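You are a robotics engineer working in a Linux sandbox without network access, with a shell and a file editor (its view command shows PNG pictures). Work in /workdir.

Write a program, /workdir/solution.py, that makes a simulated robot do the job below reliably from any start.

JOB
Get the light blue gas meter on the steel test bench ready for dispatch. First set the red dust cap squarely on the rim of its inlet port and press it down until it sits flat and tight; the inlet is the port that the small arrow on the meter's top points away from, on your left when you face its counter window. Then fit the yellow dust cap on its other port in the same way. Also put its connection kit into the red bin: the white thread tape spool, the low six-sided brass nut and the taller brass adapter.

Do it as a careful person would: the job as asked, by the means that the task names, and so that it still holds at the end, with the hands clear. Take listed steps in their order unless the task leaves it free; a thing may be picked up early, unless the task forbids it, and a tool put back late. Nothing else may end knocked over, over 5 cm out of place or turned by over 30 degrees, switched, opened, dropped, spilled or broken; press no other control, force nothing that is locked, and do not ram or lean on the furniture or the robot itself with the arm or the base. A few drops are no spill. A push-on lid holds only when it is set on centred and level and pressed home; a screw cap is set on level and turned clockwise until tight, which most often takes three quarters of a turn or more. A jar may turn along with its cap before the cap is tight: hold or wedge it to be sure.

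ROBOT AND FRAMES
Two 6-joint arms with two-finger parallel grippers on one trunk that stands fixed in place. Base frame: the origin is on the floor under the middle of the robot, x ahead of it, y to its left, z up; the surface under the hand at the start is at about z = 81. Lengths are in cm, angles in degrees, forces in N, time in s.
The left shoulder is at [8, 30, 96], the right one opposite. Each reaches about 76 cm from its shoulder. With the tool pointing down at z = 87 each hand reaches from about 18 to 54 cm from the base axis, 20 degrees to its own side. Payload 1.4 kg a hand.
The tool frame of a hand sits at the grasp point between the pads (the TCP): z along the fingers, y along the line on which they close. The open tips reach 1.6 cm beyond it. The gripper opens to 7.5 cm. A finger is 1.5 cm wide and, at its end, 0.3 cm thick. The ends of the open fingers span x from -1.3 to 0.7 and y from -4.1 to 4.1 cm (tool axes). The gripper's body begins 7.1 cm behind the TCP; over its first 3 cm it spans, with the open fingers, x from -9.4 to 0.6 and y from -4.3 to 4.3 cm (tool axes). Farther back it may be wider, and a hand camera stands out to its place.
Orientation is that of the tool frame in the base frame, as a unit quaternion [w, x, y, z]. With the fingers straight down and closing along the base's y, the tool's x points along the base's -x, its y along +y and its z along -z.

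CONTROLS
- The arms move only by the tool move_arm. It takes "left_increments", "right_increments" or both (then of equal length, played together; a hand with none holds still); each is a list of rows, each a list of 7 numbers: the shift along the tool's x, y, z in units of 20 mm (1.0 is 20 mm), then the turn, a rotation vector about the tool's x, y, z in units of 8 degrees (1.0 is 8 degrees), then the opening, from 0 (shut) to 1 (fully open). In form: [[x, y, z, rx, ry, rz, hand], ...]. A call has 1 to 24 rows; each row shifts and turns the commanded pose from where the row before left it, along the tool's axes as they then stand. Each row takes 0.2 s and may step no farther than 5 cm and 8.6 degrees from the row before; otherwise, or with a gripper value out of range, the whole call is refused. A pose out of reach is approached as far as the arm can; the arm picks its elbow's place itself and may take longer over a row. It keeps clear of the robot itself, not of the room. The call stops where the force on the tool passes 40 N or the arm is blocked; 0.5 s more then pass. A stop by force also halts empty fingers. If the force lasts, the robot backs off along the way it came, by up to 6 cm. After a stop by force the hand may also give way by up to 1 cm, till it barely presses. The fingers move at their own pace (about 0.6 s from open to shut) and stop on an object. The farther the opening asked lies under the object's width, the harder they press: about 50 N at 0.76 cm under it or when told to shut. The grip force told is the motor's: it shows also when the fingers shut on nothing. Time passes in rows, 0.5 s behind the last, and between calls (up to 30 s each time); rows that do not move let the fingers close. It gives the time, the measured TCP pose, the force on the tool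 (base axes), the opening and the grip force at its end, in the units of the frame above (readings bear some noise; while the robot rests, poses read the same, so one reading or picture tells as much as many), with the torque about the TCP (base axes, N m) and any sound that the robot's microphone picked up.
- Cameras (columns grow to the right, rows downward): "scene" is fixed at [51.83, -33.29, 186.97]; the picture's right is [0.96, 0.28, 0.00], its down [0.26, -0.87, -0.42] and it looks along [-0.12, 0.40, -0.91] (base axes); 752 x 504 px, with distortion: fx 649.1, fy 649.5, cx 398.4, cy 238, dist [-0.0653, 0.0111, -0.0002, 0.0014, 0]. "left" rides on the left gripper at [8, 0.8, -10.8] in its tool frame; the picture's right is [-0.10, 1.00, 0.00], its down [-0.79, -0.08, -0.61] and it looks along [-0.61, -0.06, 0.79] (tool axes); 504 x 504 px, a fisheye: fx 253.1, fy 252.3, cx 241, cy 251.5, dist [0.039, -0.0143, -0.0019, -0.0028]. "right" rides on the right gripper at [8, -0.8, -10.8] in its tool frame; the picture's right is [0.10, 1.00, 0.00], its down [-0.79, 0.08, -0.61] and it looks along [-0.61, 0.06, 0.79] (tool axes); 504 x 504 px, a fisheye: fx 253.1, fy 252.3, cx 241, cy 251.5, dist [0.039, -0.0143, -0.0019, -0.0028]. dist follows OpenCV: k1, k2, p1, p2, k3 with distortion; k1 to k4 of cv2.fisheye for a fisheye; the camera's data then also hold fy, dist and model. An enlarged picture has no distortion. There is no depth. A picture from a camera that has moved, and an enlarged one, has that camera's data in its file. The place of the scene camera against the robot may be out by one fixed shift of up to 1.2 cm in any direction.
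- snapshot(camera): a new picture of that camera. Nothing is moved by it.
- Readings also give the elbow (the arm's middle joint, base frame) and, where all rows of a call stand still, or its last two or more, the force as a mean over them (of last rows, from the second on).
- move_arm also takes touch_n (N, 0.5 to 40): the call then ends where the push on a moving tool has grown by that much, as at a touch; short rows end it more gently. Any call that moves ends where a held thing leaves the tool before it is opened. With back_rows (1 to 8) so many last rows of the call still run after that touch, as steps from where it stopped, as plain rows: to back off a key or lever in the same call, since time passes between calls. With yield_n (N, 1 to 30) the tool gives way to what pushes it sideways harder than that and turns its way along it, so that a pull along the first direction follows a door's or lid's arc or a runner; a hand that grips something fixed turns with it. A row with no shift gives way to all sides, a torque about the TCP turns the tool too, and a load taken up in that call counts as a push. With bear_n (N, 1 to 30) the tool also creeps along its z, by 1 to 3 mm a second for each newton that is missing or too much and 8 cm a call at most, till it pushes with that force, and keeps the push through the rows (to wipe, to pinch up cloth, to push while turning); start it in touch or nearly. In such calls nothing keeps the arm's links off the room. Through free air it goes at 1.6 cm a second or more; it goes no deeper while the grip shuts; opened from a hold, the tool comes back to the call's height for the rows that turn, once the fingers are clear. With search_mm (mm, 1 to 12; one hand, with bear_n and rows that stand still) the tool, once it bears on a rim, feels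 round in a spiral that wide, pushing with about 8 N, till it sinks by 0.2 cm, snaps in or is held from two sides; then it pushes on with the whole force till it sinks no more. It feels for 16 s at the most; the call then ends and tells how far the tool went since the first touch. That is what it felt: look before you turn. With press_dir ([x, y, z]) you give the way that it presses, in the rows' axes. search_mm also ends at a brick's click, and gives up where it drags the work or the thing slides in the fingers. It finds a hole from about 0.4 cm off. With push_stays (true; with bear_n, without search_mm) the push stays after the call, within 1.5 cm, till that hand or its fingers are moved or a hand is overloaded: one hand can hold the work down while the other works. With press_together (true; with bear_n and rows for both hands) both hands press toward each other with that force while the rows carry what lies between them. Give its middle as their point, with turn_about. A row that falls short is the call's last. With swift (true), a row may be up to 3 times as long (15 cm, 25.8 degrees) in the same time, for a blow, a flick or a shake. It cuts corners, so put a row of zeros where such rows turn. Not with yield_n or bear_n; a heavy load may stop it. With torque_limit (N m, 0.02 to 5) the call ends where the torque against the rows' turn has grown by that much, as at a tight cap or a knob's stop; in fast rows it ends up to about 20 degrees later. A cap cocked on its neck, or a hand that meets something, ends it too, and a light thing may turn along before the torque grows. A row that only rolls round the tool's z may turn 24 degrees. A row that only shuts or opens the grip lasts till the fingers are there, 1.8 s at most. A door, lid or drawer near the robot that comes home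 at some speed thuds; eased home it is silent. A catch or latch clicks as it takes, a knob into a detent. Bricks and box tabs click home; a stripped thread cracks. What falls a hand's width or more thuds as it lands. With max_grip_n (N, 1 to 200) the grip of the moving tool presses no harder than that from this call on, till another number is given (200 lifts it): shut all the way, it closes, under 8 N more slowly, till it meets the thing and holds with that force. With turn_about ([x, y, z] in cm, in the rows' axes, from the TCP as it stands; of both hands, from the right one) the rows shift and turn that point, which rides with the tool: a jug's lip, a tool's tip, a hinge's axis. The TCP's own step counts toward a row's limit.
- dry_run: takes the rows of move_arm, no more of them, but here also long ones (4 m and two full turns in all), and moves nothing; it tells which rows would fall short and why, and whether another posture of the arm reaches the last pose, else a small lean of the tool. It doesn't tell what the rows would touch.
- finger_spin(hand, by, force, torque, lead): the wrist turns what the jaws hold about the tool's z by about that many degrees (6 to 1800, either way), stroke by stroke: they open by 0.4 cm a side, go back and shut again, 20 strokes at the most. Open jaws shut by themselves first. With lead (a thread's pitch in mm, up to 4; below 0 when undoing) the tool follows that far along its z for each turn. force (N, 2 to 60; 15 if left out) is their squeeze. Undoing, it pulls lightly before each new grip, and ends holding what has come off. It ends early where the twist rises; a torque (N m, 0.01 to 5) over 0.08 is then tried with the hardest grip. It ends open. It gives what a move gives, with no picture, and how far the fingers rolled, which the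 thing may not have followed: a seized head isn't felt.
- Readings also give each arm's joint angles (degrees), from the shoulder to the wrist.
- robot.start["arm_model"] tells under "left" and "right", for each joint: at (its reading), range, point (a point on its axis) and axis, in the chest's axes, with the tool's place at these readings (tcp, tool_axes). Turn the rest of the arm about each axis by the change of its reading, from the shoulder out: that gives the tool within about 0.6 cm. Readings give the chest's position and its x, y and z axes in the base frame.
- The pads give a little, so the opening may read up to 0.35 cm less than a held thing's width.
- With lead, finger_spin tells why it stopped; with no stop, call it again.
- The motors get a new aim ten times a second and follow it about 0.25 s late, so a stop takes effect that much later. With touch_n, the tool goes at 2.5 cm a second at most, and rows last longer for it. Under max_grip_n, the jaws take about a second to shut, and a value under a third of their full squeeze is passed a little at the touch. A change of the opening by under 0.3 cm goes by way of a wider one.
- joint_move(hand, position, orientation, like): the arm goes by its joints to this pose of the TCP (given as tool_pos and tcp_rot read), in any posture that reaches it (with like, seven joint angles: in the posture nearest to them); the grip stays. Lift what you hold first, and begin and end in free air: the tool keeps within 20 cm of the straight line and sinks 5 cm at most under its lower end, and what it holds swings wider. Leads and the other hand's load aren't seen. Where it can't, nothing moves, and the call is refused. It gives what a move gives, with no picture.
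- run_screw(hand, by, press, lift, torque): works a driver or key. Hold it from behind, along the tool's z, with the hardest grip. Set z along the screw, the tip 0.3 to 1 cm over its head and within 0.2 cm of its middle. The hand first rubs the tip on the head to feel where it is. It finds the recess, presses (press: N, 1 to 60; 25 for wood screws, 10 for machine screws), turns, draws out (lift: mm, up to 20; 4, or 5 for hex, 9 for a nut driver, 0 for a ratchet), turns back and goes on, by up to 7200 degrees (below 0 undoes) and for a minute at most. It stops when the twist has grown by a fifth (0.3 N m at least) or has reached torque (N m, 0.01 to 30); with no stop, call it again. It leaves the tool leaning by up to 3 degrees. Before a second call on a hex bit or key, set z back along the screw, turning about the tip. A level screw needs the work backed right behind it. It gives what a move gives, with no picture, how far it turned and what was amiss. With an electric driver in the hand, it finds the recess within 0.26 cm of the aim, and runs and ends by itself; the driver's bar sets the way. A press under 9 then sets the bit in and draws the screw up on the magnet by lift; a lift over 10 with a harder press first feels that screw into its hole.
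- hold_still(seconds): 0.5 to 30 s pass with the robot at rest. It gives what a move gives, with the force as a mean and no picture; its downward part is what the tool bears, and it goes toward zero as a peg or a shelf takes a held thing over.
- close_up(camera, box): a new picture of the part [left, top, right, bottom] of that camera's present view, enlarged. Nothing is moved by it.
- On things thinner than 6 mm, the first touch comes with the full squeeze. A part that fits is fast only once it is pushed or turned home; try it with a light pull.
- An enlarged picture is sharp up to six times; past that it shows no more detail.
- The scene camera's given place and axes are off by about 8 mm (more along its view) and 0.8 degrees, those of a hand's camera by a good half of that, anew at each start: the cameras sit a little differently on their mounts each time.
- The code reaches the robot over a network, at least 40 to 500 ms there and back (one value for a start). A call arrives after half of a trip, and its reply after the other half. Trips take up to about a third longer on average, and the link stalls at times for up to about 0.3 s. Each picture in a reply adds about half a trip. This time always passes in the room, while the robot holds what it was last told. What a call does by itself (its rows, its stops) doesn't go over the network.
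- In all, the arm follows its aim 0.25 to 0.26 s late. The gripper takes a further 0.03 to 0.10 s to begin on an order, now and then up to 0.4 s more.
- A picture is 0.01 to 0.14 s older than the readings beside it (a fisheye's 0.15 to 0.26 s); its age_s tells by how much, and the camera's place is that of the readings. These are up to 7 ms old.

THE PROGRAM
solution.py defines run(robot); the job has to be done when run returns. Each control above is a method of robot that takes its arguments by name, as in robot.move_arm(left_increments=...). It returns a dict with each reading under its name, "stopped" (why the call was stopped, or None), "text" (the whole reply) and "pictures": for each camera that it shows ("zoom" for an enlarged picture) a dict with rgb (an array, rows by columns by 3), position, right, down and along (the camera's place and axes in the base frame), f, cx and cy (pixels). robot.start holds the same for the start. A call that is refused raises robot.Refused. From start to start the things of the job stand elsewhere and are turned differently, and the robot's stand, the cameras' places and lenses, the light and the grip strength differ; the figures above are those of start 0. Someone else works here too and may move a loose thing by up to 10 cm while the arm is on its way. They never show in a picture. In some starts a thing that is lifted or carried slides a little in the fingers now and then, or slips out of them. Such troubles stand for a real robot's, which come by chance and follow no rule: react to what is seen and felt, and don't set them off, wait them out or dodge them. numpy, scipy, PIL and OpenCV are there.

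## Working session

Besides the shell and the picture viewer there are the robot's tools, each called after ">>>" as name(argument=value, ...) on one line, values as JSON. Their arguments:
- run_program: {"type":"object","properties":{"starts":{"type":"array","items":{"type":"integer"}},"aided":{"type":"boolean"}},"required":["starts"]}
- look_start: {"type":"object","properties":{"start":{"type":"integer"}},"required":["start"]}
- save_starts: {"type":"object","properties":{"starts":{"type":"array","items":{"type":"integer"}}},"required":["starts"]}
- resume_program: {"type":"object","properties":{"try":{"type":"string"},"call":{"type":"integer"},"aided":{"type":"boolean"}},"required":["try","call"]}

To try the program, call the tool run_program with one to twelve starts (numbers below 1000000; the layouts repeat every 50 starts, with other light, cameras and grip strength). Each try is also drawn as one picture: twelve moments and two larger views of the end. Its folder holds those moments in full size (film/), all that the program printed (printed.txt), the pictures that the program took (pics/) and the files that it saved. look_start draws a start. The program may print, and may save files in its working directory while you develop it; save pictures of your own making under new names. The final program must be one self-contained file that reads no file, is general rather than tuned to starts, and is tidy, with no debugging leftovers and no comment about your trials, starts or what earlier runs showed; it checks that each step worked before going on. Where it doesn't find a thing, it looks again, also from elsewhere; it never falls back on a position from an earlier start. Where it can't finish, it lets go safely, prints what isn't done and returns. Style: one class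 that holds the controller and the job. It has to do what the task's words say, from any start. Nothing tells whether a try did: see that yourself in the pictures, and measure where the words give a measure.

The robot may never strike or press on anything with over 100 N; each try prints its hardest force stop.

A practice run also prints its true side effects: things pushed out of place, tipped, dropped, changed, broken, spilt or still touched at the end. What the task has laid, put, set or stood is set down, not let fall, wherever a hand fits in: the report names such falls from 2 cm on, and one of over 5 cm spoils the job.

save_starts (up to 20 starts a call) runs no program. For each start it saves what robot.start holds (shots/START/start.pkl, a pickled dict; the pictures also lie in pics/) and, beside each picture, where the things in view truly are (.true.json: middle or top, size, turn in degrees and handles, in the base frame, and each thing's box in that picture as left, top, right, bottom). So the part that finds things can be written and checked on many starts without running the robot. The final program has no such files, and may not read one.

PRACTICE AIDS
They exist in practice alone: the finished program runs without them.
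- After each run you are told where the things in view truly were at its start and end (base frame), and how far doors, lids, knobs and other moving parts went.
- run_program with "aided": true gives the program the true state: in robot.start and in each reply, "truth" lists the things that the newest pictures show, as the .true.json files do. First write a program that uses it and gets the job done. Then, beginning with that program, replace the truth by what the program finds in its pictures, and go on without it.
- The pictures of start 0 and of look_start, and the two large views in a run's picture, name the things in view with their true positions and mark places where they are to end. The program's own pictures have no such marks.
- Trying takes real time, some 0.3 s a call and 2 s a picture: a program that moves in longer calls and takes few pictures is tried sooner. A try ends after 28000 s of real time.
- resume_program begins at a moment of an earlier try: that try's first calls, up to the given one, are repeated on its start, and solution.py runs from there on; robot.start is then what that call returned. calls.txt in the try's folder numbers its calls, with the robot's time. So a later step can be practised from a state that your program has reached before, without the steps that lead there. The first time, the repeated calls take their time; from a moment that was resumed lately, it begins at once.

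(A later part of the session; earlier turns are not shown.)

```bash
cd /workdir && sed -n 330,761p src/g_job.py
```

```text
        view = self.close_up(camera, origin + UP * model.height / 2, radius)
        if view is None:
            return None
        fit = self.match(view, name, origin, yaw, reach)
        if fit.shown < 0.6 or fit.axes[2, 2] < 0.97:
            return None
        if max(fit.support, self.support_in_sight(name, view, fit) - 0.05) < model.support:
            return None
        if name in LOOKALIKES and fit.support < 0.65:
            rivals = [self.match(view, rival, fit.origin, None, 1.5) for rival in LOOKALIKES if rival != name]
            if max(rival.support for rival in rivals) > fit.support:
                return None
        if camera == 'scene':
            ray = fit.origin - view.eye
            fit.origin = view.eye + ray * (origin[2] - view.eye[2]) / ray[2]
        fit.view, fit.rise = view, fit.origin[2] - origin[2]
        return fit if abs(fit.rise) < 3.5 else None

    def record(self, name, camera, fit):
        """Take a fit as the thing's place; False if it is the meter and its arrow cannot be read."""
        if camera in SIDE and name != 'bin':
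            self.level(camera, fit)
        yaw = np.degrees(np.arctan2(fit.axes[1, 0], fit.axes[0, 0]))
        if name in ('meter', 'bin'):
            evidence = (arrow_match if name == 'meter' else lip_match)(fit.view, fit.origin, yaw)
            evidence *= 0 if name == 'meter' and arrow_hidden(fit) else 0.3 if self.held.get(camera) else 1
            if name in self.things and abs(wrap(yaw - self.things[name].yaw, 180)) < 45:
                evidence += self.evidence[name] * np.sign(90 - abs(wrap(yaw - self.things[name].yaw)))
            if name == 'meter' and abs(evidence) < 0.2:
                return False
            self.evidence[name] = min(abs(evidence), 0.45)
            yaw += 0 if evidence > 0 else 180
        self.things[name] = SimpleNamespace(origin=fit.origin, yaw=yaw)
        if name == 'bin':
            for item, offset in self.stowed.items():
                self.things[item].origin = self.place('bin', offset)
        foot = fit.origin[2] - METER_HEIGHT * (name == 'meter')
        if abs(foot - self.bench) < 4 and name not in self.stowed:
            for other, thing in self.things.items():
                if other != name and not (name == 'bin' and other in self.stowed):
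                    thing.origin = thing.origin + UP * (foot - self.bench)
            self.bench = foot
        return True

    def confirm(self, name, camera, reach=2.0):
        """Measure a thing anew where it was last seen; False if it is not there."""
        thing = self.things[name]
        fit = self.examine(name, camera, thing.origin, thing.yaw if name in ('meter', 'bin') else None, reach)
        return bool(fit) and self.record(name, camera, fit)

    def scan(self, name, camera, view):
        """Search a whole picture for a thing: on the bench, and for what may have fallen, on the meter too."""
        model = self.shapes[name]
        places = spots(view, model, self.bench + METER_HEIGHT * (name == 'meter'), 5)
        if name in self.things:
            places.sort(key=lambda place: length(place - self.things[name].origin))
        if name in CAPS and 'meter' in self.things:
            top = self.things['meter'].origin
            places += [place for place in spots(view, model, top[2], 5) if length(place - top) < 13]
        fits = []
        for place in places:
            fit = self.examine(name, camera, place, None, 1.5 + 0.5 * model.half[1])
            if fit and fit.support > model.support + 0.07:
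                fits.append(fit)
                if fit.support > model.support + 0.17:
                    break
        return bool(fits) and self.record(name, camera, max(fits, key=lambda fit: fit.support))

    def survey(self, *names):
        """Look for things with the scene camera and, failing that, along the bench with the hands' cameras."""
        self.park(*SIDE)
        view = self.snapshot('scene')
        missing = [name for name in names if not self.scan(name, 'scene', view)]
        for hand in sorted(SIDE, reverse=any(name in CAPS for name in missing)):
            for position, tilt, heading in LOOKOUTS:
                if missing and not any(self.held.values()):
                    self.travel(hand, np.array(position) * [1, SIDE[hand], 1], attitude(tilt, heading * SIDE[hand]))
                    view = self.snapshot(hand)
                    missing = [name for name in missing if not self.scan(name, hand, view)]
            self.park(hand)

    def locate(self, name, wanted_hand=None):
        """Measure a thing and its small neighbours from close by, searching if need be. Returns the hand used."""
        for attempt in range(3):
            if name in self.things:
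                hand = wanted_hand or ('left' if self.things[name].origin[1] > -3 else 'right')
                self.park(*(other for other in SIDE if other != hand))
                self.travel(hand, *self.viewpoint(hand, name, attempt))
                if name not in ('meter', 'bin'):
                    for other in self.things.keys() - {name, 'meter', 'bin', *self.stowed}:
                        if length(self.things[other].origin - self.things[name].origin) < 16:
                            self.confirm(other, hand, 4.0)
                if self.confirm(name, hand, 4.0) or self.scan(name, hand, self.snapshot(hand)):
                    return hand
            self.survey(name)
        raise RuntimeError(f'the {name} is nowhere to be seen')

    def find_edge(self, hand, name):
        """Measure the bench's front edge from beside a thing that has just been located."""
        for attempt in range(1, 4):
            self.edge = front_edge(self.snapshot(hand), self.things[name].origin)
            if self.edge:
                return
            self.travel(hand, *self.viewpoint(hand, name, attempt))

    def inspect_grip(self, hand):
        """See how the held cap sits between the fingers."""
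        held = self.held[hand]
        position, frame = self.pose(hand)
        origin = position + frame @ held.offset
        upright = frame @ self.present_grip(hand)[0][0].T
        view = self.close_up(hand, origin + upright[:, 2] * 0.8, 3.6)
        poses = [(view.eye + (origin - view.eye) * r, upright @ turn(1, pivot))
                 for r in (0.94, 0.97, 1, 1.03, 1.06) for pivot in (0, -6, 6, -14, 14, -25, 25, -40, 40)]
        fit = best_fit(view, SHAPES[held.name], poses, 1.2, lean=5)
        if fit.support < 0.4:
            raise RuntimeError(f'the {held.name} does not sit properly in the fingers')
        told = view.axes @ self.lenses[hand].axes.T @ self.skew[hand].T
        held.offset, held.axis = (fit.origin - view.pivot) @ told, fit.axes[:, 2] @ told

    # ------------------------------------------------------------ picking and putting

    def rate_pick(self, hand, name, origin):
        under = [port for port in PORTS if 'meter' in self.things and length(self.port(port) - origin) < 4.5]
        rating = self.rate(hand, self.grips(hand, name), origin, GRIP_WIDTH[name] + 2.6, (name, *under), (0, 2.5, 5, 10))
        if name == 'nut':
            rating.score -= 0.03 * np.abs(wrap(HEADINGS - self.things[name].yaw, 60))
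        return rating

    def pick(self, hand, name, wishes):
        """Take up a thing that has just been located, with the tilt that suits both it and the wishes' scores."""
        tilt = None
        for look in range(4):
            origin = self.things[name].origin
            rating = self.rate_pick(hand, name, origin)
            rooms = rating.score.max(1)
            if tilt is None or rooms[tilt] < 0:
                tilt = (np.minimum(rooms, wishes) + 0.2 * (rooms + wishes) - 0.004 * TILTS).argmax()
            rating.score[np.arange(len(TILTS)) != tilt] = NO_GOOD
            position, frame, way = self.best(hand, rating, name, 0.01 * (look > 0))
            hover = position + way * np.clip(3.6 + origin[2] - (position + frame @ self.lenses[hand].eye)[2], 6, 10)
            if look == 3 or (look and length(self.pose(hand)[0] - hover) < 1.5):
                break
            self.opening[hand] = min(GRIP_WIDTH[name] + 2.6, FULL_OPENING)
            self.travel(hand, hover, frame)
            if not self.confirm(name, hand, 3.0):
                raise RuntimeError(f'the {name} is no longer where it was')
        self.creep(hand, position + 3 * way, frame, 0.2)
        if self.creep(hand, position, frame) > 0.45:
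            raise RuntimeError(f'the hand does not get to the {name}')
        self.set_fingers(hand, 0)
        width = self.reading[hand + '_opening']
        if not GRIP_WIDTH[name] - 0.7 < width < 2 * SHAPES[name].half[0] + 0.3:
            raise RuntimeError(f'the fingers missed the {name}')
        position, frame = self.pose(hand)
        del self.things[name]
        self.held[hand] = SimpleNamespace(name=name, width=width, axis=frame[2], source=origin,
                                          offset=(origin - position) @ frame * [1, 0, 1])
        self.rise(hand, 6)

    def rate_puts(self, hand, name, grips, places):
        """Rate the grips for setting a thing down at each of the (origin, merit) places."""
        ratings, walls = [], self.solids(('bin', name))[1:]
        for origin, merit in places:
            beneath = [item for item in self.stowed if self.things[item].origin[2] + SHAPES[item].height < origin[2] + 0.2]
            rating = self.rate(hand, grips, origin, GRIP_WIDTH[name] + 0.8, ('bin', name, *beneath), (0, 2, 5, 10), 1.1)
            passing = origin + rating.ways * max(self.bench + 8 - origin[2], 4)
            rating.score += np.where(distance_to(walls, passing) > SHAPES[name].half[0] + 0.3, merit, NO_GOOD)
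            ratings.append(vars(rating))
        return SimpleNamespace(**{key: np.concatenate([rating[key] for rating in ratings], 1) for key in ratings[0]})

    def bin_places(self, name, step, drops):
        """Where a thing can go in the bin: on the floor, toward an end, else squarely on the spool, else on what is there."""
        radius, places = SHAPES[name].half[0], []
        for x in np.arange(-3, 3.1, step):
            for y in np.arange(-4.5, 4.6, step):
                room = min(5.2 - abs(x), y + 7.1, 6.5 - y) - radius
                gaps = {item: length(at[:2] - [x, y]) - SHAPES[item].half[0] - radius for item, at in self.stowed.items()}
                tops = [self.stowed[item][2] + SHAPES[item].height for item, gap in gaps.items() if gap < 0.2]
                left_free = np.hypot(abs(x) + 1.5, y - 3.2) - 5.5 if name != KIT[-1] else 0
                merit = min(room, 0.8, *gaps.values()) - 0.8 + 0.7 * min(left_free, 0)
                if room > 0.2:
                    places.append(([x, y, max(tops)], -2.5) if tops else ([x, y, BIN_FLOOR], merit))
        if list(self.stowed) == ['tape']:
            places.append((self.stowed['tape'] + UP * SHAPES['tape'].height, -0.7))
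        return [(self.place('bin', place) + UP * drop, merit + DROPS[drop])
                for place, merit in places for drop in drops if place[2] + drop < HIGHEST_RELEASE]

    def bench_places(self, near):
        """Free places along the bench's front edge, those near a point preferred."""
        rows = self.edge + np.array([5, 9]) if self.edge else [near[0]]
        places = [np.array([x, y, self.bench]) for x in rows for y in np.arange(-48, 49, 4)]
        return [(place, -0.01 * length(place - near)) for place in places if distance_to(self.solids()[1:], place) > 5]

    def put(self, hand, position, frame, way):
        """Lower the held thing along a way until it stands, let go and lift the hand."""
        held = self.held[hand]
        self.creep(hand, position + 9 * way, frame, 0.2, 3)
        self.creep(hand, position + 3 * way, frame, 0.2, 3)
        self.creep(hand, position - 0.3 * UP, frame, 0.15, 3)
        if self.pose(hand)[0][2] > position[2] + 1.2:
            raise RuntimeError(f'something is in the way of the {held.name}')
        self.let_go(hand, 0.9)
        self.creep(hand, position + 10 * way, frame, calls=1)

    def let_go(self, hand, gap):
        held, self.held[hand] = self.held[hand], None
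        position, frame = self.pose(hand)
        self.things[held.name] = SimpleNamespace(origin=position + frame @ held.offset, yaw=0.0)
        self.set_fingers(hand, self.reading[hand + '_opening'] + gap)

    def put_on_bench(self, hand, places):
        rating = self.rate_puts(hand, self.held[hand].name, self.present_grip(hand), places)
        position, frame, way = self.best(hand, rating, 'bench')
        self.travel(hand, position + 9 * way, frame)
        self.put(hand, position, frame, way)

    # ------------------------------------------------------------ the caps

    def rate_port(self, hand, port, grips):
        """Rate the grips for holding a cap just over a port's rim."""
        return self.rate(hand, grips, self.port(port) + UP * (RIM + 0.5), 5.6, (port, *CAPS), (-0.5 - SKIRT, 0, 2, 4))

    def rests_on(self, cap, port):
        offset = self.things[cap].origin - self.port(port) - UP * (RIM - SKIRT)
        return length(offset[:2]) < 0.9 and abs(offset[2]) < 0.7

    def fetch_cap(self, hand, cap, helper, wishes):
        """Take up a located cap with a tilt that the wishes allow; the helper first moves it if it lies badly."""

        def worth(origin):
            return np.minimum(self.rate_pick(hand, cap, origin).score.max(1), wishes).max()

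        origin = self.things[cap].origin
        present = worth(origin)
        if present < min(0.5, wishes.max() - 0.3):
            places = [(place, merit + min(worth(place), 1.2)) for place, merit in self.bench_places(origin)]
            places = [(place, merit) for place, merit in places if merit > max(present, NO_GOOD / 2) + 0.2]
            if places:
                self.pick(helper, cap, self.rate_puts(helper, cap, self.grips(helper, cap), places).score.max(1))
                self.put_on_bench(helper, places)
                helper = None
        if helper != hand:
            self.locate(cap, hand)
        self.pick(hand, cap, wishes)

    def measure_port(self, hand, port, reach):
        """Fit the port's thread in a close-up and shift the meter to match."""
        meter = self.things['meter']
        fit = self.examine('port', hand, self.port(port), meter.yaw, reach)
        if not fit:
            raise RuntimeError(f'the {port} is not where it was')
        self.level(hand, fit)
        meter.origin = meter.origin + fit.origin - self.port(port)

    def seat(self, hand, port):
        """Set the held cap on the port, so that it sinks over the rim, and let go."""
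        self.locate('meter', hand)
        self.inspect_grip(hand)
        position, frame, way = self.best(hand, self.rate_port(hand, port, self.present_grip(hand)), port)
        ahead = heading_of(frame)
        swing = turn(2, np.degrees(np.arctan2(ahead[1], ahead[0])))
        lowest_look = np.clip(self.port(port)[2] + 1.8 - (position + frame @ self.lenses[hand].eye)[2], 0.7, 4.5)

        def over_rim(height, beyond=0.0):
            (upright,), (lever,) = self.present_grip(hand)
            target = self.port(port) + UP * (RIM + height) + (way - UP) * max(height - 0.7, 0) + ahead * beyond
            return target - swing @ lever, swing @ upright

        def depth():
            here, axes = self.pose(hand)
            return RIM - (here + axes @ self.held[hand].offset - self.port(port))[2]

        self.travel(hand, *over_rim(max(lowest_look, 3.0)))
        self.measure_port(hand, port, 1.5)
        for beyond in (0.05, 0.25, -0.2, 0.45):
            self.creep(hand, *over_rim(lowest_look, beyond))
            self.inspect_grip(hand)
            self.measure_port(hand, port, 0.4)
            self.creep(hand, *over_rim(0.3, beyond), 0.06, 8)
            for back in (0, 0.2, 0.4):
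                self.creep(hand, *over_rim(-0.7, beyond - back), 0.1, 3)
                if depth() > 0.45:
                    here, axes = self.pose(hand)
                    self.creep(hand, here - UP * (SKIRT + 0.1 - depth()), axes, 0.1, 3)
                    break
            if depth() > 0.85:
                self.let_go(hand, 1.4)
                self.rise(hand, 5)
                return
            self.rise(hand, 1.5)
        raise RuntimeError(f'the cap does not slip over the {port}')

    def press(self, hand, cap, port):
        """Press the middle of the seated cap with the shut fingertips until it snaps home."""
        frames = attitude(TILTS, 0)
        grips = frames @ self.skew[hand].T, frames @ TIP_CORNER

        def on_top():
            rating = self.rate(hand, grips, self.things[cap].origin + UP * SHAPES[cap].height, 0.8, (port, cap), (0, 4))
            rating.score -= 0.1 * np.maximum(TILTS - 74, 0)[:, None]
            return self.best(hand, rating, cap, 0.01)

        for force in (18, 24, 30):
            position, frame, way = on_top()
            self.opening[hand] = 0.8
            self.travel(hand, position + 4 * way, frame)
            if not self.confirm(cap, hand, 1.0) or not self.rests_on(cap, port):
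                raise RuntimeError(f'the {cap} does not sit squarely on the {port}')
            position, frame, way = on_top()
            self.creep(hand, position + 0.4 * UP, frame, 0.08)
            self.creep(hand, position - 0.3 * UP, frame, calls=2)
            here, axes, joint_axes, joint_points = forward(hand, self.joints(hand))
            arms = np.cross(here + axes @ TIP_CORNER - joint_points, -UP) / 100
            stroke = np.degrees(np.sum(arms * joint_axes, 1) * force / STIFFNESS)
            shares = np.r_[np.linspace(0.1, 1, 10), 1, 1, 1, np.linspace(0.9, 0, 10)]
            self.play(hand, self.aim[hand] + shares[:, None] * stroke)
            self.rise(hand, 4)
            if self.snapped:
                return
        raise RuntimeError(f'the {cap} does not snap home')

    def fit_cap(self, cap, port):
        self.locate('meter', 'right')
        wishes = {hand: self.rate_port(hand, port, self.grips(hand, cap)).score.max(1) - 0.04 * np.maximum(TILTS - 68, 0)
                  for hand in SIDE}
        hand = 'right' if wishes['right'].max() > min(0.6, wishes['left'].max() - 0.5) else 'left'
        helper = self.locate(cap)
        if self.edge is None:
            self.find_edge(helper, cap)
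        if self.rests_on(cap, port):
            hand = helper
        else:
            self.snapped = False
            self.fetch_cap(hand, cap, helper, wishes[hand])
            self.seat(hand, port)
        self.press(hand, cap, port)
        del self.things[cap]
        self.capped.append(port)
        self.shapes['meter'] = meter_shape(self.capped)

    # ------------------------------------------------------------ the kit

    def note_stowed(self, name):
        """Note where a thing stands in the bin; False if it is not in there."""
        box = self.things['bin']
        offset = (self.things[name].origin - box.origin) @ turn(2, box.yaw)
        self.stowed.pop(name, None)
        if np.all(np.abs(offset) < [5.2, 7.2, 5]):
            self.stowed[name] = offset
        return name in self.stowed

    def check_stowed(self, hand, name):
        """Look for a thing that was let go in the bin. Where the walls hide it, it must not show anywhere else."""
        self.locate('bin', hand)
        if not self.confirm(name, hand):
            self.park(hand)
            if not self.examine(name, 'scene', self.things[name].origin, None, 3.0):
                self.survey(name)
        if not self.note_stowed(name):
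            raise RuntimeError(f'the {name} is not in the bin')

    def stow(self, name):
        self.locate('bin', 'left')
        if name not in self.things:
            self.survey(name)
        if name in self.things and self.note_stowed(name):
            return
        hand = self.locate(name)
        if self.note_stowed(name):
            return
        places = self.bin_places(name, 1.5, (0, 1.4, 2.8))
        self.pick(hand, name, self.rate_puts(hand, name, self.grips(hand, name), places).score.max(1))
        self.locate('bin', hand)
        for look in range(3):
            rating = self.rate_puts(hand, name, self.present_grip(hand), self.bin_places(name, 0.75, DROPS))
            position, frame, way = self.best(hand, rating, 'bin', 0.002)
            if look and length(self.pose(hand)[0] - position - 10 * way) < 3:
                break
            self.travel(hand, position + 10 * way, frame)
            if not self.confirm('bin', hand):
                raise RuntimeError('the bin is no longer where it was')
        self.put(hand, position, frame, way)
        self.note_stowed(name)
        self.check_stowed(hand, name)

    # ------------------------------------------------------------ the whole job

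    def get_clear(self):
        """Get both hands empty and away from the things, setting down what they hold."""
        for hand in SIDE:
            if self.held[hand]:
                self.rise(hand, 6)
                self.put_on_bench(hand, self.bench_places(self.held[hand].source))
            elif not self.is_parked(hand):
                self.set_fingers(hand, self.reading[hand + '_opening'] + 1.5)
                self.rise(hand, 6)

    def attempt(self, what, step, *arguments, times=ATTEMPTS):
        """Try a step until it works, getting the hands clear after each failure."""
        for number in range(times):
            try:
                if number or any(self.held.values()):
                    self.get_clear()
                step(*arguments)
                return True
            except (RuntimeError, self.robot.Refused) as trouble:
                print(f'{what}: {trouble}')
        return False

    def prepare(self):
        for hand in SIDE:
            self.calibrate(hand)
        self.survey('meter', 'bin', *CAPS, *KIT)

    def run(self):
        undone = []
        self.attempt('looking round', self.prepare)
        for cap, port in CAPS.items():
            if undone or not self.attempt(cap, self.fit_cap, cap, port):
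                undone.append(f'the {cap} is not on the {port}')
        self.attempt('meter', self.locate, 'meter', 'left', times=1)
        for name in KIT:
            if not self.attempt(name, self.stow, name):
                undone.append(f'the {name} is not in the bin')
        if not self.attempt('parking', self.park, *SIDE):
            undone.append('the hands are not parked')
        print('Not done: ' + '; '.join(undone) if undone else 'The meter is capped and its kit is in the bin.')


def run(robot):
    Job(robot).run()
```

```bash
cd /workdir && cat src/f_arm.py && cat dev/wrap.py && cat dev/bias.py
```

```text
# ---------------------------------------------------------------- the arms and their room

JOINT_LOW = np.array([-140, -88, 14, -88, 2, -118])
JOINT_HIGH = np.array([140, 118, 175, 88, 178, 118])
JOINT_RESERVE = np.array([5, 5, 20, 6, 8, 8])
STIFFNESS = np.array([80, 80, 80, 10, 10, 10])  # N m per radian
FRICTION = np.array([0.16, 0.6, 0.2, 0.14, 0.22, 0.2])  # by how much a command leads a joint that just moves
MOST_LEAD = np.array([1.0, 2.0, 2.6, 2.5, 1.5, 1.5])  # beyond that, against something that the hand touches
WRIST_TO_TCP = np.array([4.4, 0, 16.63])
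PAD = np.array([-0.1, 0, 0.8])  # the middle of the pads' ends
TIP_CORNER = np.array([0.65, 0, 1.6])  # the corner of the fingertips that is lowest when the tool is tilted


def forward(hand, joints):
    """Tool pose for six joint angles (or a stack of them), with each joint's axis and a point on it."""
    s = SIDE[hand]
    q = np.moveaxis(joints, -1, 0)
    frame = turn(2, -s * q[0])
    point = np.broadcast_to([6, 30 * s, 96], frame.shape[:-1])
    axes, points = [-s * frame[..., 2]], [point]
    for link, axis, sign, angle in (([2, 0, 0], 1, 1, q[1]), ([0, 0, 26.4], 1, 1, q[2]), ([-6, 0, 24.5], 1, 1, q[3]),
                                    ([0, 0, 7.4], 0, -s, q[4] - 90), ([0, 0, 0], 2, -s, q[5])):
        point = point + frame @ link
        axes.append(sign * frame[..., axis])
        points.append(point)
        frame = frame @ turn(axis, sign * angle)
    return point + frame @ WRIST_TO_TCP, frame, np.stack(axes, -2), np.stack(points, -2)


def inverse(hand, position, frame):
    """Joint angles for a tool pose (or a stack of them); a pose out of reach gives a stretched elbow."""
    s = SIDE[hand]
    x, y, z = np.moveaxis(position - frame @ WRIST_TO_TCP - [6, 30 * s, 96], -1, 0)
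    azimuth = np.degrees(np.arctan2(y, x))
    wrist = turn(2, -azimuth) @ frame
    pitch = np.arctan2(wrist[..., 0, 2], wrist[..., 2, 2]) % (2 * np.pi)
    yaw, roll = -np.arcsin(wrist[..., 1, 2]), np.arctan2(wrist[..., 1, 0], wrist[..., 1, 1])
    out, up = np.hypot(x, y) - 2 - 7.4 * np.sin(pitch), z - 7.4 * np.cos(pitch)
    bend = np.arccos(np.clip((out ** 2 + up ** 2 - 26.4 ** 2 - 25.22 ** 2) / (2 * 26.4 * 25.22), -1, 1))
    shoulder = np.arctan2(out, up) - np.arctan2(25.22 * np.sin(bend), 26.4 + 25.22 * np.cos(bend))
    shoulder, elbow = np.degrees(shoulder), np.degrees(bend) + 13.76
    return np.stack([-s * azimuth, shoulder, elbow, np.degrees(pitch) - shoulder - elbow,
                     90 - s * np.degrees(yaw), -s * np.degrees(roll)], -1)


def reachable(joints, reserve=1.0):
    return np.all((joints > JOINT_LOW + reserve * JOINT_RESERVE) & (joints < JOINT_HIGH - reserve * 6), -1)


def slant(hand, positions, frames, height):
    """The level step back, for each cm of rise, that a tool needs to get this much higher within reach."""
    steps = -0.9 * heading_of(frames)
    for share in (0.6, 0.3, 0):
        step = -share * heading_of(frames)
        fits = reachable(inverse(hand, positions + height * (UP + step), frames), 0.8)
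        steps = np.where(fits[..., None], step, steps)
    return steps


def hand_spheres(hand, opening):
    """Spheres (x, y, z, radius) in the tool frame that stand for the gripper and its camera."""
    chains = [[(-4.4, 0, -10.5, 3.2), (-4.4, 0, -16.6, 3.7)],
              [(1, 0, -12.1, 0.7), (8, 0.8 * SIDE[hand], -12.1, 0.7)], [(8.8, 0.9 * SIDE[hand], -11.8, 1.6)] * 2]
    for s in (1, -1):
        sections = [(0.15, 1.45, 0.15), (0.3, 0, 0.3), (0.65, -2, 0.65), (1.1, -4, 1.1), (2.3, -6.3, 1.3)]
        for edge in ([0.5, 0.35, 0, -0.45, -0.6], [-0.45, -1.8, -3.5, -5.2, -8.2]):
            chains.append([(x, s * (opening / 2 + y), z, r) for x, (y, z, r) in zip(edge, sections)])
        chains.append([(-0.6, s * (opening / 2 + 2.3), -6.3, 1.3), (-8.2, s * (opening / 2 + 2.3), -6.3, 1.3)])
        chains.append([(-0.3, 0, -8, 0.9), (-0.3, s * 3.4, -8, 0.9), (-0.3, s * 3.4, -10, 0.9), (-8.5, s * 3.4, -9, 0.9)])
    spheres = []
    for chain in map(np.array, chains):
        for a, b in zip(chain, chain[1:]):
            spheres.append(np.linspace(a, b, int(length(b - a) / max(0.9, 1.3 * a[3])) + 1, endpoint=False))
        spheres.append(chain[-1:])
    return np.vstack(spheres)


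def load_spheres(held):
    """The same for a thing in the hand."""
    model = SHAPES[held.name]
    return np.array([[*(held.offset + held.axis * z), model.half[0]] for z in (0.3, model.height - 0.3)])


def solid(centre, half, low, high, yaw=0.0, corner=0.0):
    """An upright box with rounded corners, as an obstacle."""
    return np.array([*centre[:2], (low + high) / 2, half[0] - corner, half[1] - corner, (high - low) / 2, yaw, corner])


def distance_to(solids, points):
    nearest = np.full(points.shape[:-1], 99, np.float32)
    px, py, pz = np.moveaxis(points.astype(np.float32), -1, 0)
    for x, y, z, half_x, half_y, half_z, yaw, corner in np.array(solids, np.float32):
        cos, sin = np.cos(np.radians(yaw)), np.sin(np.radians(yaw))
        u, v = np.abs((px - x) * cos + (py - y) * sin) - half_x, np.abs((py - y) * cos - (px - x) * sin) - half_y
        out = np.hypot(np.maximum(u, 0), np.maximum(v, 0)) + np.minimum(np.maximum(u, v), 0) - corner
        up = np.abs(pz - z) - half_z
        nearest = np.minimum(nearest, np.hypot(np.maximum(out, 0), np.maximum(up, 0)) + np.minimum(np.maximum(out, up), 0))
    return nearest


def clearance(hand, joints, spheres, solids):
    """Least distance of the spheres, the wrist's motor and the forearm from the solids for each set of joint angles."""
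    position, frame, axes, points = forward(hand, joints)
    elbow, wrist, middle = np.moveaxis(points[..., 2:5, :], -2, 0)
    out = SIDE[hand] * axes[..., 4, :]
    links = [*np.linspace(elbow, wrist, 6), middle + 3.5 * out, middle + 7 * out, (wrist + middle) / 2 + 4.5 * out]
    centres = np.concatenate([position[..., None, :] + spheres[:, :3] @ np.swapaxes(frame, -1, -2), np.stack(links, -2)], -2)
    return (distance_to(solids, centres) - np.r_[spheres[:, 3], [4.5] * 6, [3.6] * 3]).min(-1)


def joint_path(waypoints, step):
    """Joint angles along straight legs between waypoints, the tool moving about step cm from one to the next."""
    legs = []
    for a, b in zip(waypoints, waypoints[1:]):
        travel = length((b - a) * [0.9, 0.9, 0.75, 0.45, 0.35, 0.3])
        legs.append(np.linspace(a, b, int(travel / step) + 2)[1:])
    return np.vstack(legs)


def plan_path(hand, start, goal, spheres, solids, margin, least_x):
    """Waypoints of a short way that keeps the margin and stays beyond least_x, as far as its ends do; None if none is found."""
    ends = np.array([start, goal])
    gaps, places = clearance(hand, ends, spheres, solids), forward(hand, ends)[0]

    def free(waypoints):
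        path = joint_path(waypoints, 2.0)
        track = forward(hand, path)[0]
        needed = np.minimum(margin, (gaps - 0.3 + 0.3 * length(track[:, None] - places)).min(1))
        return track[:, 0].min() > min(least_x, *places[:, 0] - 1) and np.all(clearance(hand, path, spheres, solids) > needed)

    if free(ends):
        return ends
    generator = np.random.default_rng(0)
    for count, spread in ((1, 8), (1, 16), (2, 12), (1, 30), (2, 25), (2, 40)):
        shares = np.sort(generator.random((400, count, 1)), 1)
        vias = start + shares * (goal - start) + generator.normal(0, spread, (400, count, 6)) * [0.7, 1, 1, 1, 0.5, 0.2]
        vias = vias[reachable(vias, 0.5).all(1) & (clearance(hand, vias, spheres, solids) > margin).all(1)]
        routes = [np.vstack([start, via, goal]) for via in vias]
        for route in sorted(routes, key=lambda route: len(joint_path(route, 1.0)))[:80]:
            if free(route):
                return route
    return None


# ================= development logging only
import pickle, functools, time as _time, traceback
np.set_printoptions(suppress=True, linewidth=220, precision=2)
_LOG = []; _J = []; _TRUTH = {}; _NAMES = {'meter': 'gas meter', 'bin': 'flat-cell bin', 'tape': 'thread tape', 'nut': 'union nut', 'adapter': 'brass adapter', 'red cap': 'dust cap', 'yellow cap': 'dust cap'}
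class _Spy:
    def __init__(s, robot): s._r = robot; s.start = robot.start; s.Refused = robot.Refused; s.truth = []; s.take(robot.start)
    def take(s, r):
        t = r.get('truth') or []
        t = t['things'] if isinstance(t, dict) else t
        if t: s.truth = t
        return r
    def __getattr__(s, k):
        f = getattr(s._r, k)
        def g(**kw):
            r = s.take(f(**kw)); s.n = s.__dict__.get('n', 0) + 1
            for l in r['text'].splitlines():
                if l.startswith('heard'): print('     ', l)
            return r
        return g
def _true(name, near):
    c = [t for t in _J[0].robot.truth if t['name'] == _NAMES.get(name, 'gas meter') and 'foot_top_z' in t]
    if not c: return ''
    t = min(c, key=lambda t: length(np.array(t['centre']) - near)); o = np.array([*t['centre'][:2], t['foot_top_z'][0]])
    if t['name'] == 'gas meter':
        o = o + turn(2, t['yaw']) @ [0, 1.6, 24.57]
        if name != 'meter': o = min((o + turn(2, t['yaw']) @ [x, 0, 0] for x in (-6.5, 6.5)), key=lambda p: length(p - near))
    return f"err {(near - o).round(1)} ty{t['yaw']:.0f} tt{t['tilt']}"
def _say(*a): print(f"[{_J[0].robot.__dict__.get('n', 0)} {_J[0].reading['time']:.0f}]", *a)
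_best_fit = best_fit
def best_fit(view, shape, poses, reach, lean):
    f = _best_fit(view, shape, poses, reach, lean); name = ([k for k, v in SHAPES.items() if v is shape] + ['meter'])[0]
    v = dict(vars(view)); v['rgb'] = cv2.imencode('.jpg', np.clip(view.rgb, 0, 255).astype(np.uint8), [cv2.IMWRITE_JPEG_QUALITY, 97])[1]
    _LOG.append(dict(name=name, view=v, origin=f.origin, axes=f.axes, support=f.support, truth=_J[0].robot.truth, guess=poses[len(poses) // 2], reach=reach, capped=list(_J[0].capped)))
    _say(f"  fit#{len(_LOG)-1} {name} {'scene' if view.eye[2] > 150 else 'hand'} {f.origin.round(1)} y{np.degrees(np.arctan2(f.axes[1,0], f.axes[0,0])):.0f} ln {np.degrees(np.cross(f.axes[:,2], UP))[:2].round(0)} sup {f.support:.2f}", _true(name, f.origin))
    return f
def _desc(job, hand):
    p, F = job.pose(hand); F = F @ job.skew[hand]
    return f"{hand[0]} at {p.round(1)} tilt {np.degrees(np.arccos(-F[2,2])):.0f} hd {np.degrees(np.arctan2(-F[0,1], F[1,1])):.0f} op {job.reading[hand+'_opening']}"
def _hook(name, after=None, before=None):
    f = getattr(Job, name)
    @functools.wraps(f)
    def g(s, *a, **k):
        n0 = s.robot.__dict__.get('n', 0)
        if before: before(s, a)
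        r = f(s, *a, **k)
        if after: after(s, a, r, s.robot.__dict__.get('n', 0) - n0)
        return r
    setattr(Job, name, g)
_hook('travel', lambda s, a, r, n: _say('travel', _desc(s, a[0])))
_hook('creep', lambda s, a, r, n: _say(f'  creep {n}', _desc(s, a[0]), 'miss', s.pose(a[0])[0] - a[1], 'lead', (s.aim[a[0]] - s.joints(a[0])).round(1)))
_hook('calibrate', lambda s, a, r, n: _say('mount', a[0], s.mount[a[0]], n))
_hook('level', lambda s, a, r, n: _say('     skew', to_vector(s.skew[a[0]]).round(1), '->', a[1].origin))
_hook('find_edge', lambda s, a, r, n: _say('edge', s.edge))
_hook('best', lambda s, a, r, n: _say('  best', a[2], 'score %.2f' % a[1].score.max(), r[0], r[2]))
_hook('set_fingers', lambda s, a, r, n: _say('fingers', _desc(s, a[0])))
_hook('inspect_grip', lambda s, a, r, n: _say('  grip', s.held[a[0]].offset, s.held[a[0]].axis))
for _n in ('fetch_cap', 'seat', 'press', 'stow', 'pick', 'put', 'survey', 'locate', 'get_clear', 'fit_cap'):
    _hook(_n, before=lambda s, a, _n=_n: _say('==', _n, *[x for x in a if isinstance(x, (str, list))]))
_SERVO = []; _play = Job.play
def _logged_play(s, hand, path):
    a0, j0 = np.array(s.aim[hand]), s.joints(hand)
    try: _play(s, hand, path)
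    finally: _SERVO.append((s.robot.__dict__.get('n', 0), hand, a0, j0, np.array(path), s.joints(hand), np.array(s.reading[hand + '_contact_force']), s.reading[hand + '_opening'], bool(s.held[hand])))
Job.play = _logged_play
_sight = Job.support_in_sight
def _logged_sight(s, name, view, fit):
    r = _sight(s, name, view, fit)
    if abs(r - fit.support) > 0.02: _say('     in sight %.2f' % r)
    return r
Job.support_in_sight = _logged_sight
_arrow = arrow_match
def arrow_match(*a):
    m = _arrow(*a); _say('     arrow %.2f' % m); return m
_edge = front_edge
def front_edge(view, near):
    v = dict(vars(view)); v['rgb'] = cv2.imencode('.jpg', np.clip(view.rgb, 0, 255).astype(np.uint8), [cv2.IMWRITE_JPEG_QUALITY, 97])[1]
    _LOG.append(dict(name='edge', view=v, origin=near, truth=_J[0].robot.truth)); return _edge(view, near)
_lip = lip_match
def lip_match(*a):
    m = _lip(*a); _say('     lip %.2f' % m); return m
def run(robot):
    job = Job(_Spy(robot)); _J.append(job)
    try: job.run()
    except Exception: print(traceback.format_exc())
    finally: pickle.dump(_LOG, open('log.pkl', 'wb')); pickle.dump(_SERVO, open('servo.pkl', 'wb'))
exec(open('/workdir/dev/vis.py').read())
run,hand=sys.argv[1:3]; lo,hi=map(int,sys.argv[3:5])
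S=pickle.load(open(f'/workdir/runs/{run}/servo.pkl','rb'))
for n,h,a0,j0,p,j1,f,o,held in S:
    if h==hand and lo<=n<=hi:
        c=forward(h,p[-1]); m=forward(h,j1)
        print(n,len(p),'lead',(p[-1]-j1).round(1),'xyz',(c[0]-m[0]).round(1),'rot',to_vector(c[1]@m[1].T).round(1),'min el %.0f'%(p[:,2].min()),'q',j1.round(0),'op',o,'F',f.round(0),'held' if held else '')
```

```bash
cd /workdir && ls runs | tail -12; ls runs/022_start16; python dev/bias.py 022_start16 left 205 240; sed -n 212,228p runs/022_start16/calls.txt | cut -c1-400
```

```text
018_start3
018_start9
019_start15
020_start15
021_start9
022_start10
022_start15
022_start16
022_start17
022_start18
022_start19
022_start9
calls.txt
film
film.png
log.pkl
log.txt
pics
printed.txt
servo.pkl
solution.py
206 4 lead [ 0.1  0.8  0.1 -0.1  0.2  0.1] xyz [-0.1  0.  -0.6] rot [0.3 0.7 0.1] min el 121 q [ 16.  13. 123.   6. 105.  21.] op 6.5 F [-2.  2.  4.] 
207 3 lead [-0.1  0.6  0.4 -0.6 -0.2 -0.2] xyz [-0.2  0.  -0.5] rot [ 0.1  0.5 -0.3] min el 124 q [ 16.  18. 126.  -1. 105.  21.] op 6.5 F [-0.  0.  3.] 
208 4 lead [-0.1  0.6  0.3 -0.4 -0.2 -0.2] xyz [-0.2  0.  -0.5] rot [ 0.1  0.5 -0.3] min el 126 q [ 16.  18. 126.  -1. 105.  21.] op 4.29 F [-0.  0.  2.] 
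209 8 lead [ 0.1 -0.7 -0.9  0.3 -0.1 -0.1] xyz [ 0.5 -0.2  1. ] rot [-0.4 -1.3 -0.2] min el 119 q [ 16.  11. 120.  12. 105.  21.] op 4.29 F [-2.  1. -3.] held
211 35 lead [-0.1  0.5 -0.6  0.1 -0.2 -0.4] xyz [ 0.2  0.  -0.1] rot [-0.   0.  -0.3] min el 38 q [15. 41. 39. 71. 89.  2.] op 4.29 F [-4.  1. -3.] held
213 11 lead [ 0.3 -0.8  0.8 -1.3  0.5 -0. ] xyz [ 0.2 -0.2  0.5] rot [-0.  -1.4 -0. ] min el 40 q [16. 42. 61. 40. 96. 10.] op 4.29 F [ 3. -1.  1.] held
215 2 lead [ 0.3 -0.9  0.2 -0.8  0.3 -0.1] xyz [ 0.2 -0.3  0.9] rot [-0.2 -1.6 -0.1] min el 63 q [17. 41. 64. 36. 97. 11.] op 4.29 F [12. -4.  1.] held
216 6 lead [ 0.3  0.9 -0.3 -0.5 -0.  -0.4] xyz [ 0.1 -0.3 -0.5] rot [ 0.2 -0.  -0.6] min el 66 q [17. 43. 74. 23. 97. 10.] op 4.29 F [-4.  1.  1.] held
217 4 lead [ 0.3  1.1  0.  -0.5  0.4  0. ] xyz [-0.1 -0.2 -0.9] rot [ 0.5  0.5 -0. ] min el 75 q [17. 45. 78. 17. 97. 10.] op 4.29 F [-2. -0.  4.] held
218 1 lead [0.2 1.5 0.  0.2 0.3 0.1] xyz [-0.4  0.1 -1.5] rot [0.7 1.6 0.1] min el 78 q [18. 45. 78. 17. 97. 10.] op 4.29 F [ 2. -0.  3.] held
219 1 lead [0.  2.1 0.3 0.8 0.5 0.1] xyz [-0.8  0.4 -2.3] rot [1.2 2.9 0.4] min el 78 q [17. 45. 78. 16. 97. 10.] op 4.29 F [ 2. -1.  4.] held
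220 4 lead [0.  2.1 0.5 0.7 0.5 0.1] xyz [-0.8  0.4 -2.4] rot [1.2 3.  0.4] min el 78 q [17. 45. 78. 17. 97. 10.] op 5.17 F [ 1. -1.  0.] 
221 11 lead [ 0.2  4.3 -9.7  7.3  0.3  0.1] xyz [ 0.8 -0.4  0.7] rot [0.7 1.8 0.1] min el 61 q [18. 36. 71. 30. 97. 10.] op 5.17 F [-5.  2. -4.] 
222 13 lead [  0.4   9.9 -20.5  12.5   0.3   0.2] xyz [ 1.  -0.5  1.2] rot [ 0.7  1.8 -0. ] min el 33 q [15. 34. 54. 61. 88.  1.] op 5.17 F [ 1. -1. -2.] 
225 2 lead [  0.4  10.2 -20.2  12.2   0.5   0.4] xyz [ 1.  -0.5  0.8] rot [0.7 2.1 0.2] min el 33 q [14. 33. 53. 62. 88.  1.] op 5.17 F [-7.  1. -5.] 
227 16 lead [ 1.   3.6 -8.7  6.8  1.8  0.9] xyz [ 0.6 -0.3  1.1] rot [0.7 1.8 0.6] min el 35 q [-13.  34.  69.  47.  87.   0.] op 5.17 F [6. 1. 1.] 
229 7 lead [ 1.1  5.  -9.9  7.7  2.2  0.6] xyz [ 0.4 -0.4  0.1] rot [1.1 3.1 0.4] min el 49 q [-12.  44.  59.  49.  88.   3.] op 4.76 F [0. 1. 0.] 
231 4 lead [  0.9   5.3 -10.2   7.9   2.    0.7] xyz [ 0.3 -0.2 -0. ] rot [1.  3.2 0.6] min el 47 q [-11.  49.  57.  49.  91.   4.] op 4.76 F [0. 1. 0.] 
232 4 lead [ 0.6  3.6 -6.6  6.3  1.6  0.4] xyz [-0.2 -0.2 -0.4] rot [0.7 3.5 0.4] min el 48 q [-11.  51.  59.  45.  91.   4.] op 4.76 F [6. 1. 2.] 
233 1 lead [ 0.5  2.4 -7.8  7.1  1.7  0.3] xyz [ 0.1 -0.   1.3] rot [1.1 2.  0.4] min el 52 q [-11.  51.  60.  45.  91.   4.] op 4.76 F [ 0. -0. -1.] 
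234 1 lead [ 0.6  2.3 -7.2  6.8  1.9  0.4] xyz [ 0.  -0.1  1.1] rot [1.2 2.1 0.5] min el 52 q [-11.  51.  59.  46.  91.   4.] op 4.76 F [11.  3.  0.] 
235 4 lead [ 0.6  2.4 -7.5  6.9  1.7  0.3] xyz [ 0.1 -0.   1.2] rot [1.1 2.  0.4] min el 52 q [-11.  51.  60.  45.  91.   4.] op 2.08 F [ 3. -0. -0.] 
236 7 lead [  0.7   4.6 -13.1   9.2   1.9   0.4] xyz [0.6 0.  2. ] rot [1.5 1.  0.4] min el 38 q [-11.  50.  52.  57.  91.   4.] op 2.08 F [-8. -2. -4.] held
237 14 lead [  0.5   8.6 -18.1  10.8   1.1   0.1] xyz [ 1.1 -0.4  1.4] rot [1.2 1.  0.1] min el 38 q [14. 33. 56. 60. 89.  1.] op 2.08 F [ 4. -1.  1.] held
239 6 lead [  0.2   9.2 -17.2  10.6   1.1   0.9] xyz [ 1.  -0.1  0.1] rot [1.2 2.4 1.1] min el 35 q [13. 41. 52. 60. 94. 11.] op 2.08 F [-8.  2. -2.] held
212 337.2 s close_up
213 342.8 s move_arm
214 342.9 s close_up
215 347.2 s move_arm
216 349.0 s move_arm
217 350.4 s move_arm
218 351.2 s move_arm
219 352.0 s move_arm
220 353.6 s move_arm
221 356.4 s move_arm
222 359.7 s move_arm
223 359.8 s close_up
224 360.8 s close_up
225 364.7 s move_arm
226 364.8 s close_up
227 369.6 s move_arm
228 369.6 s close_up
```

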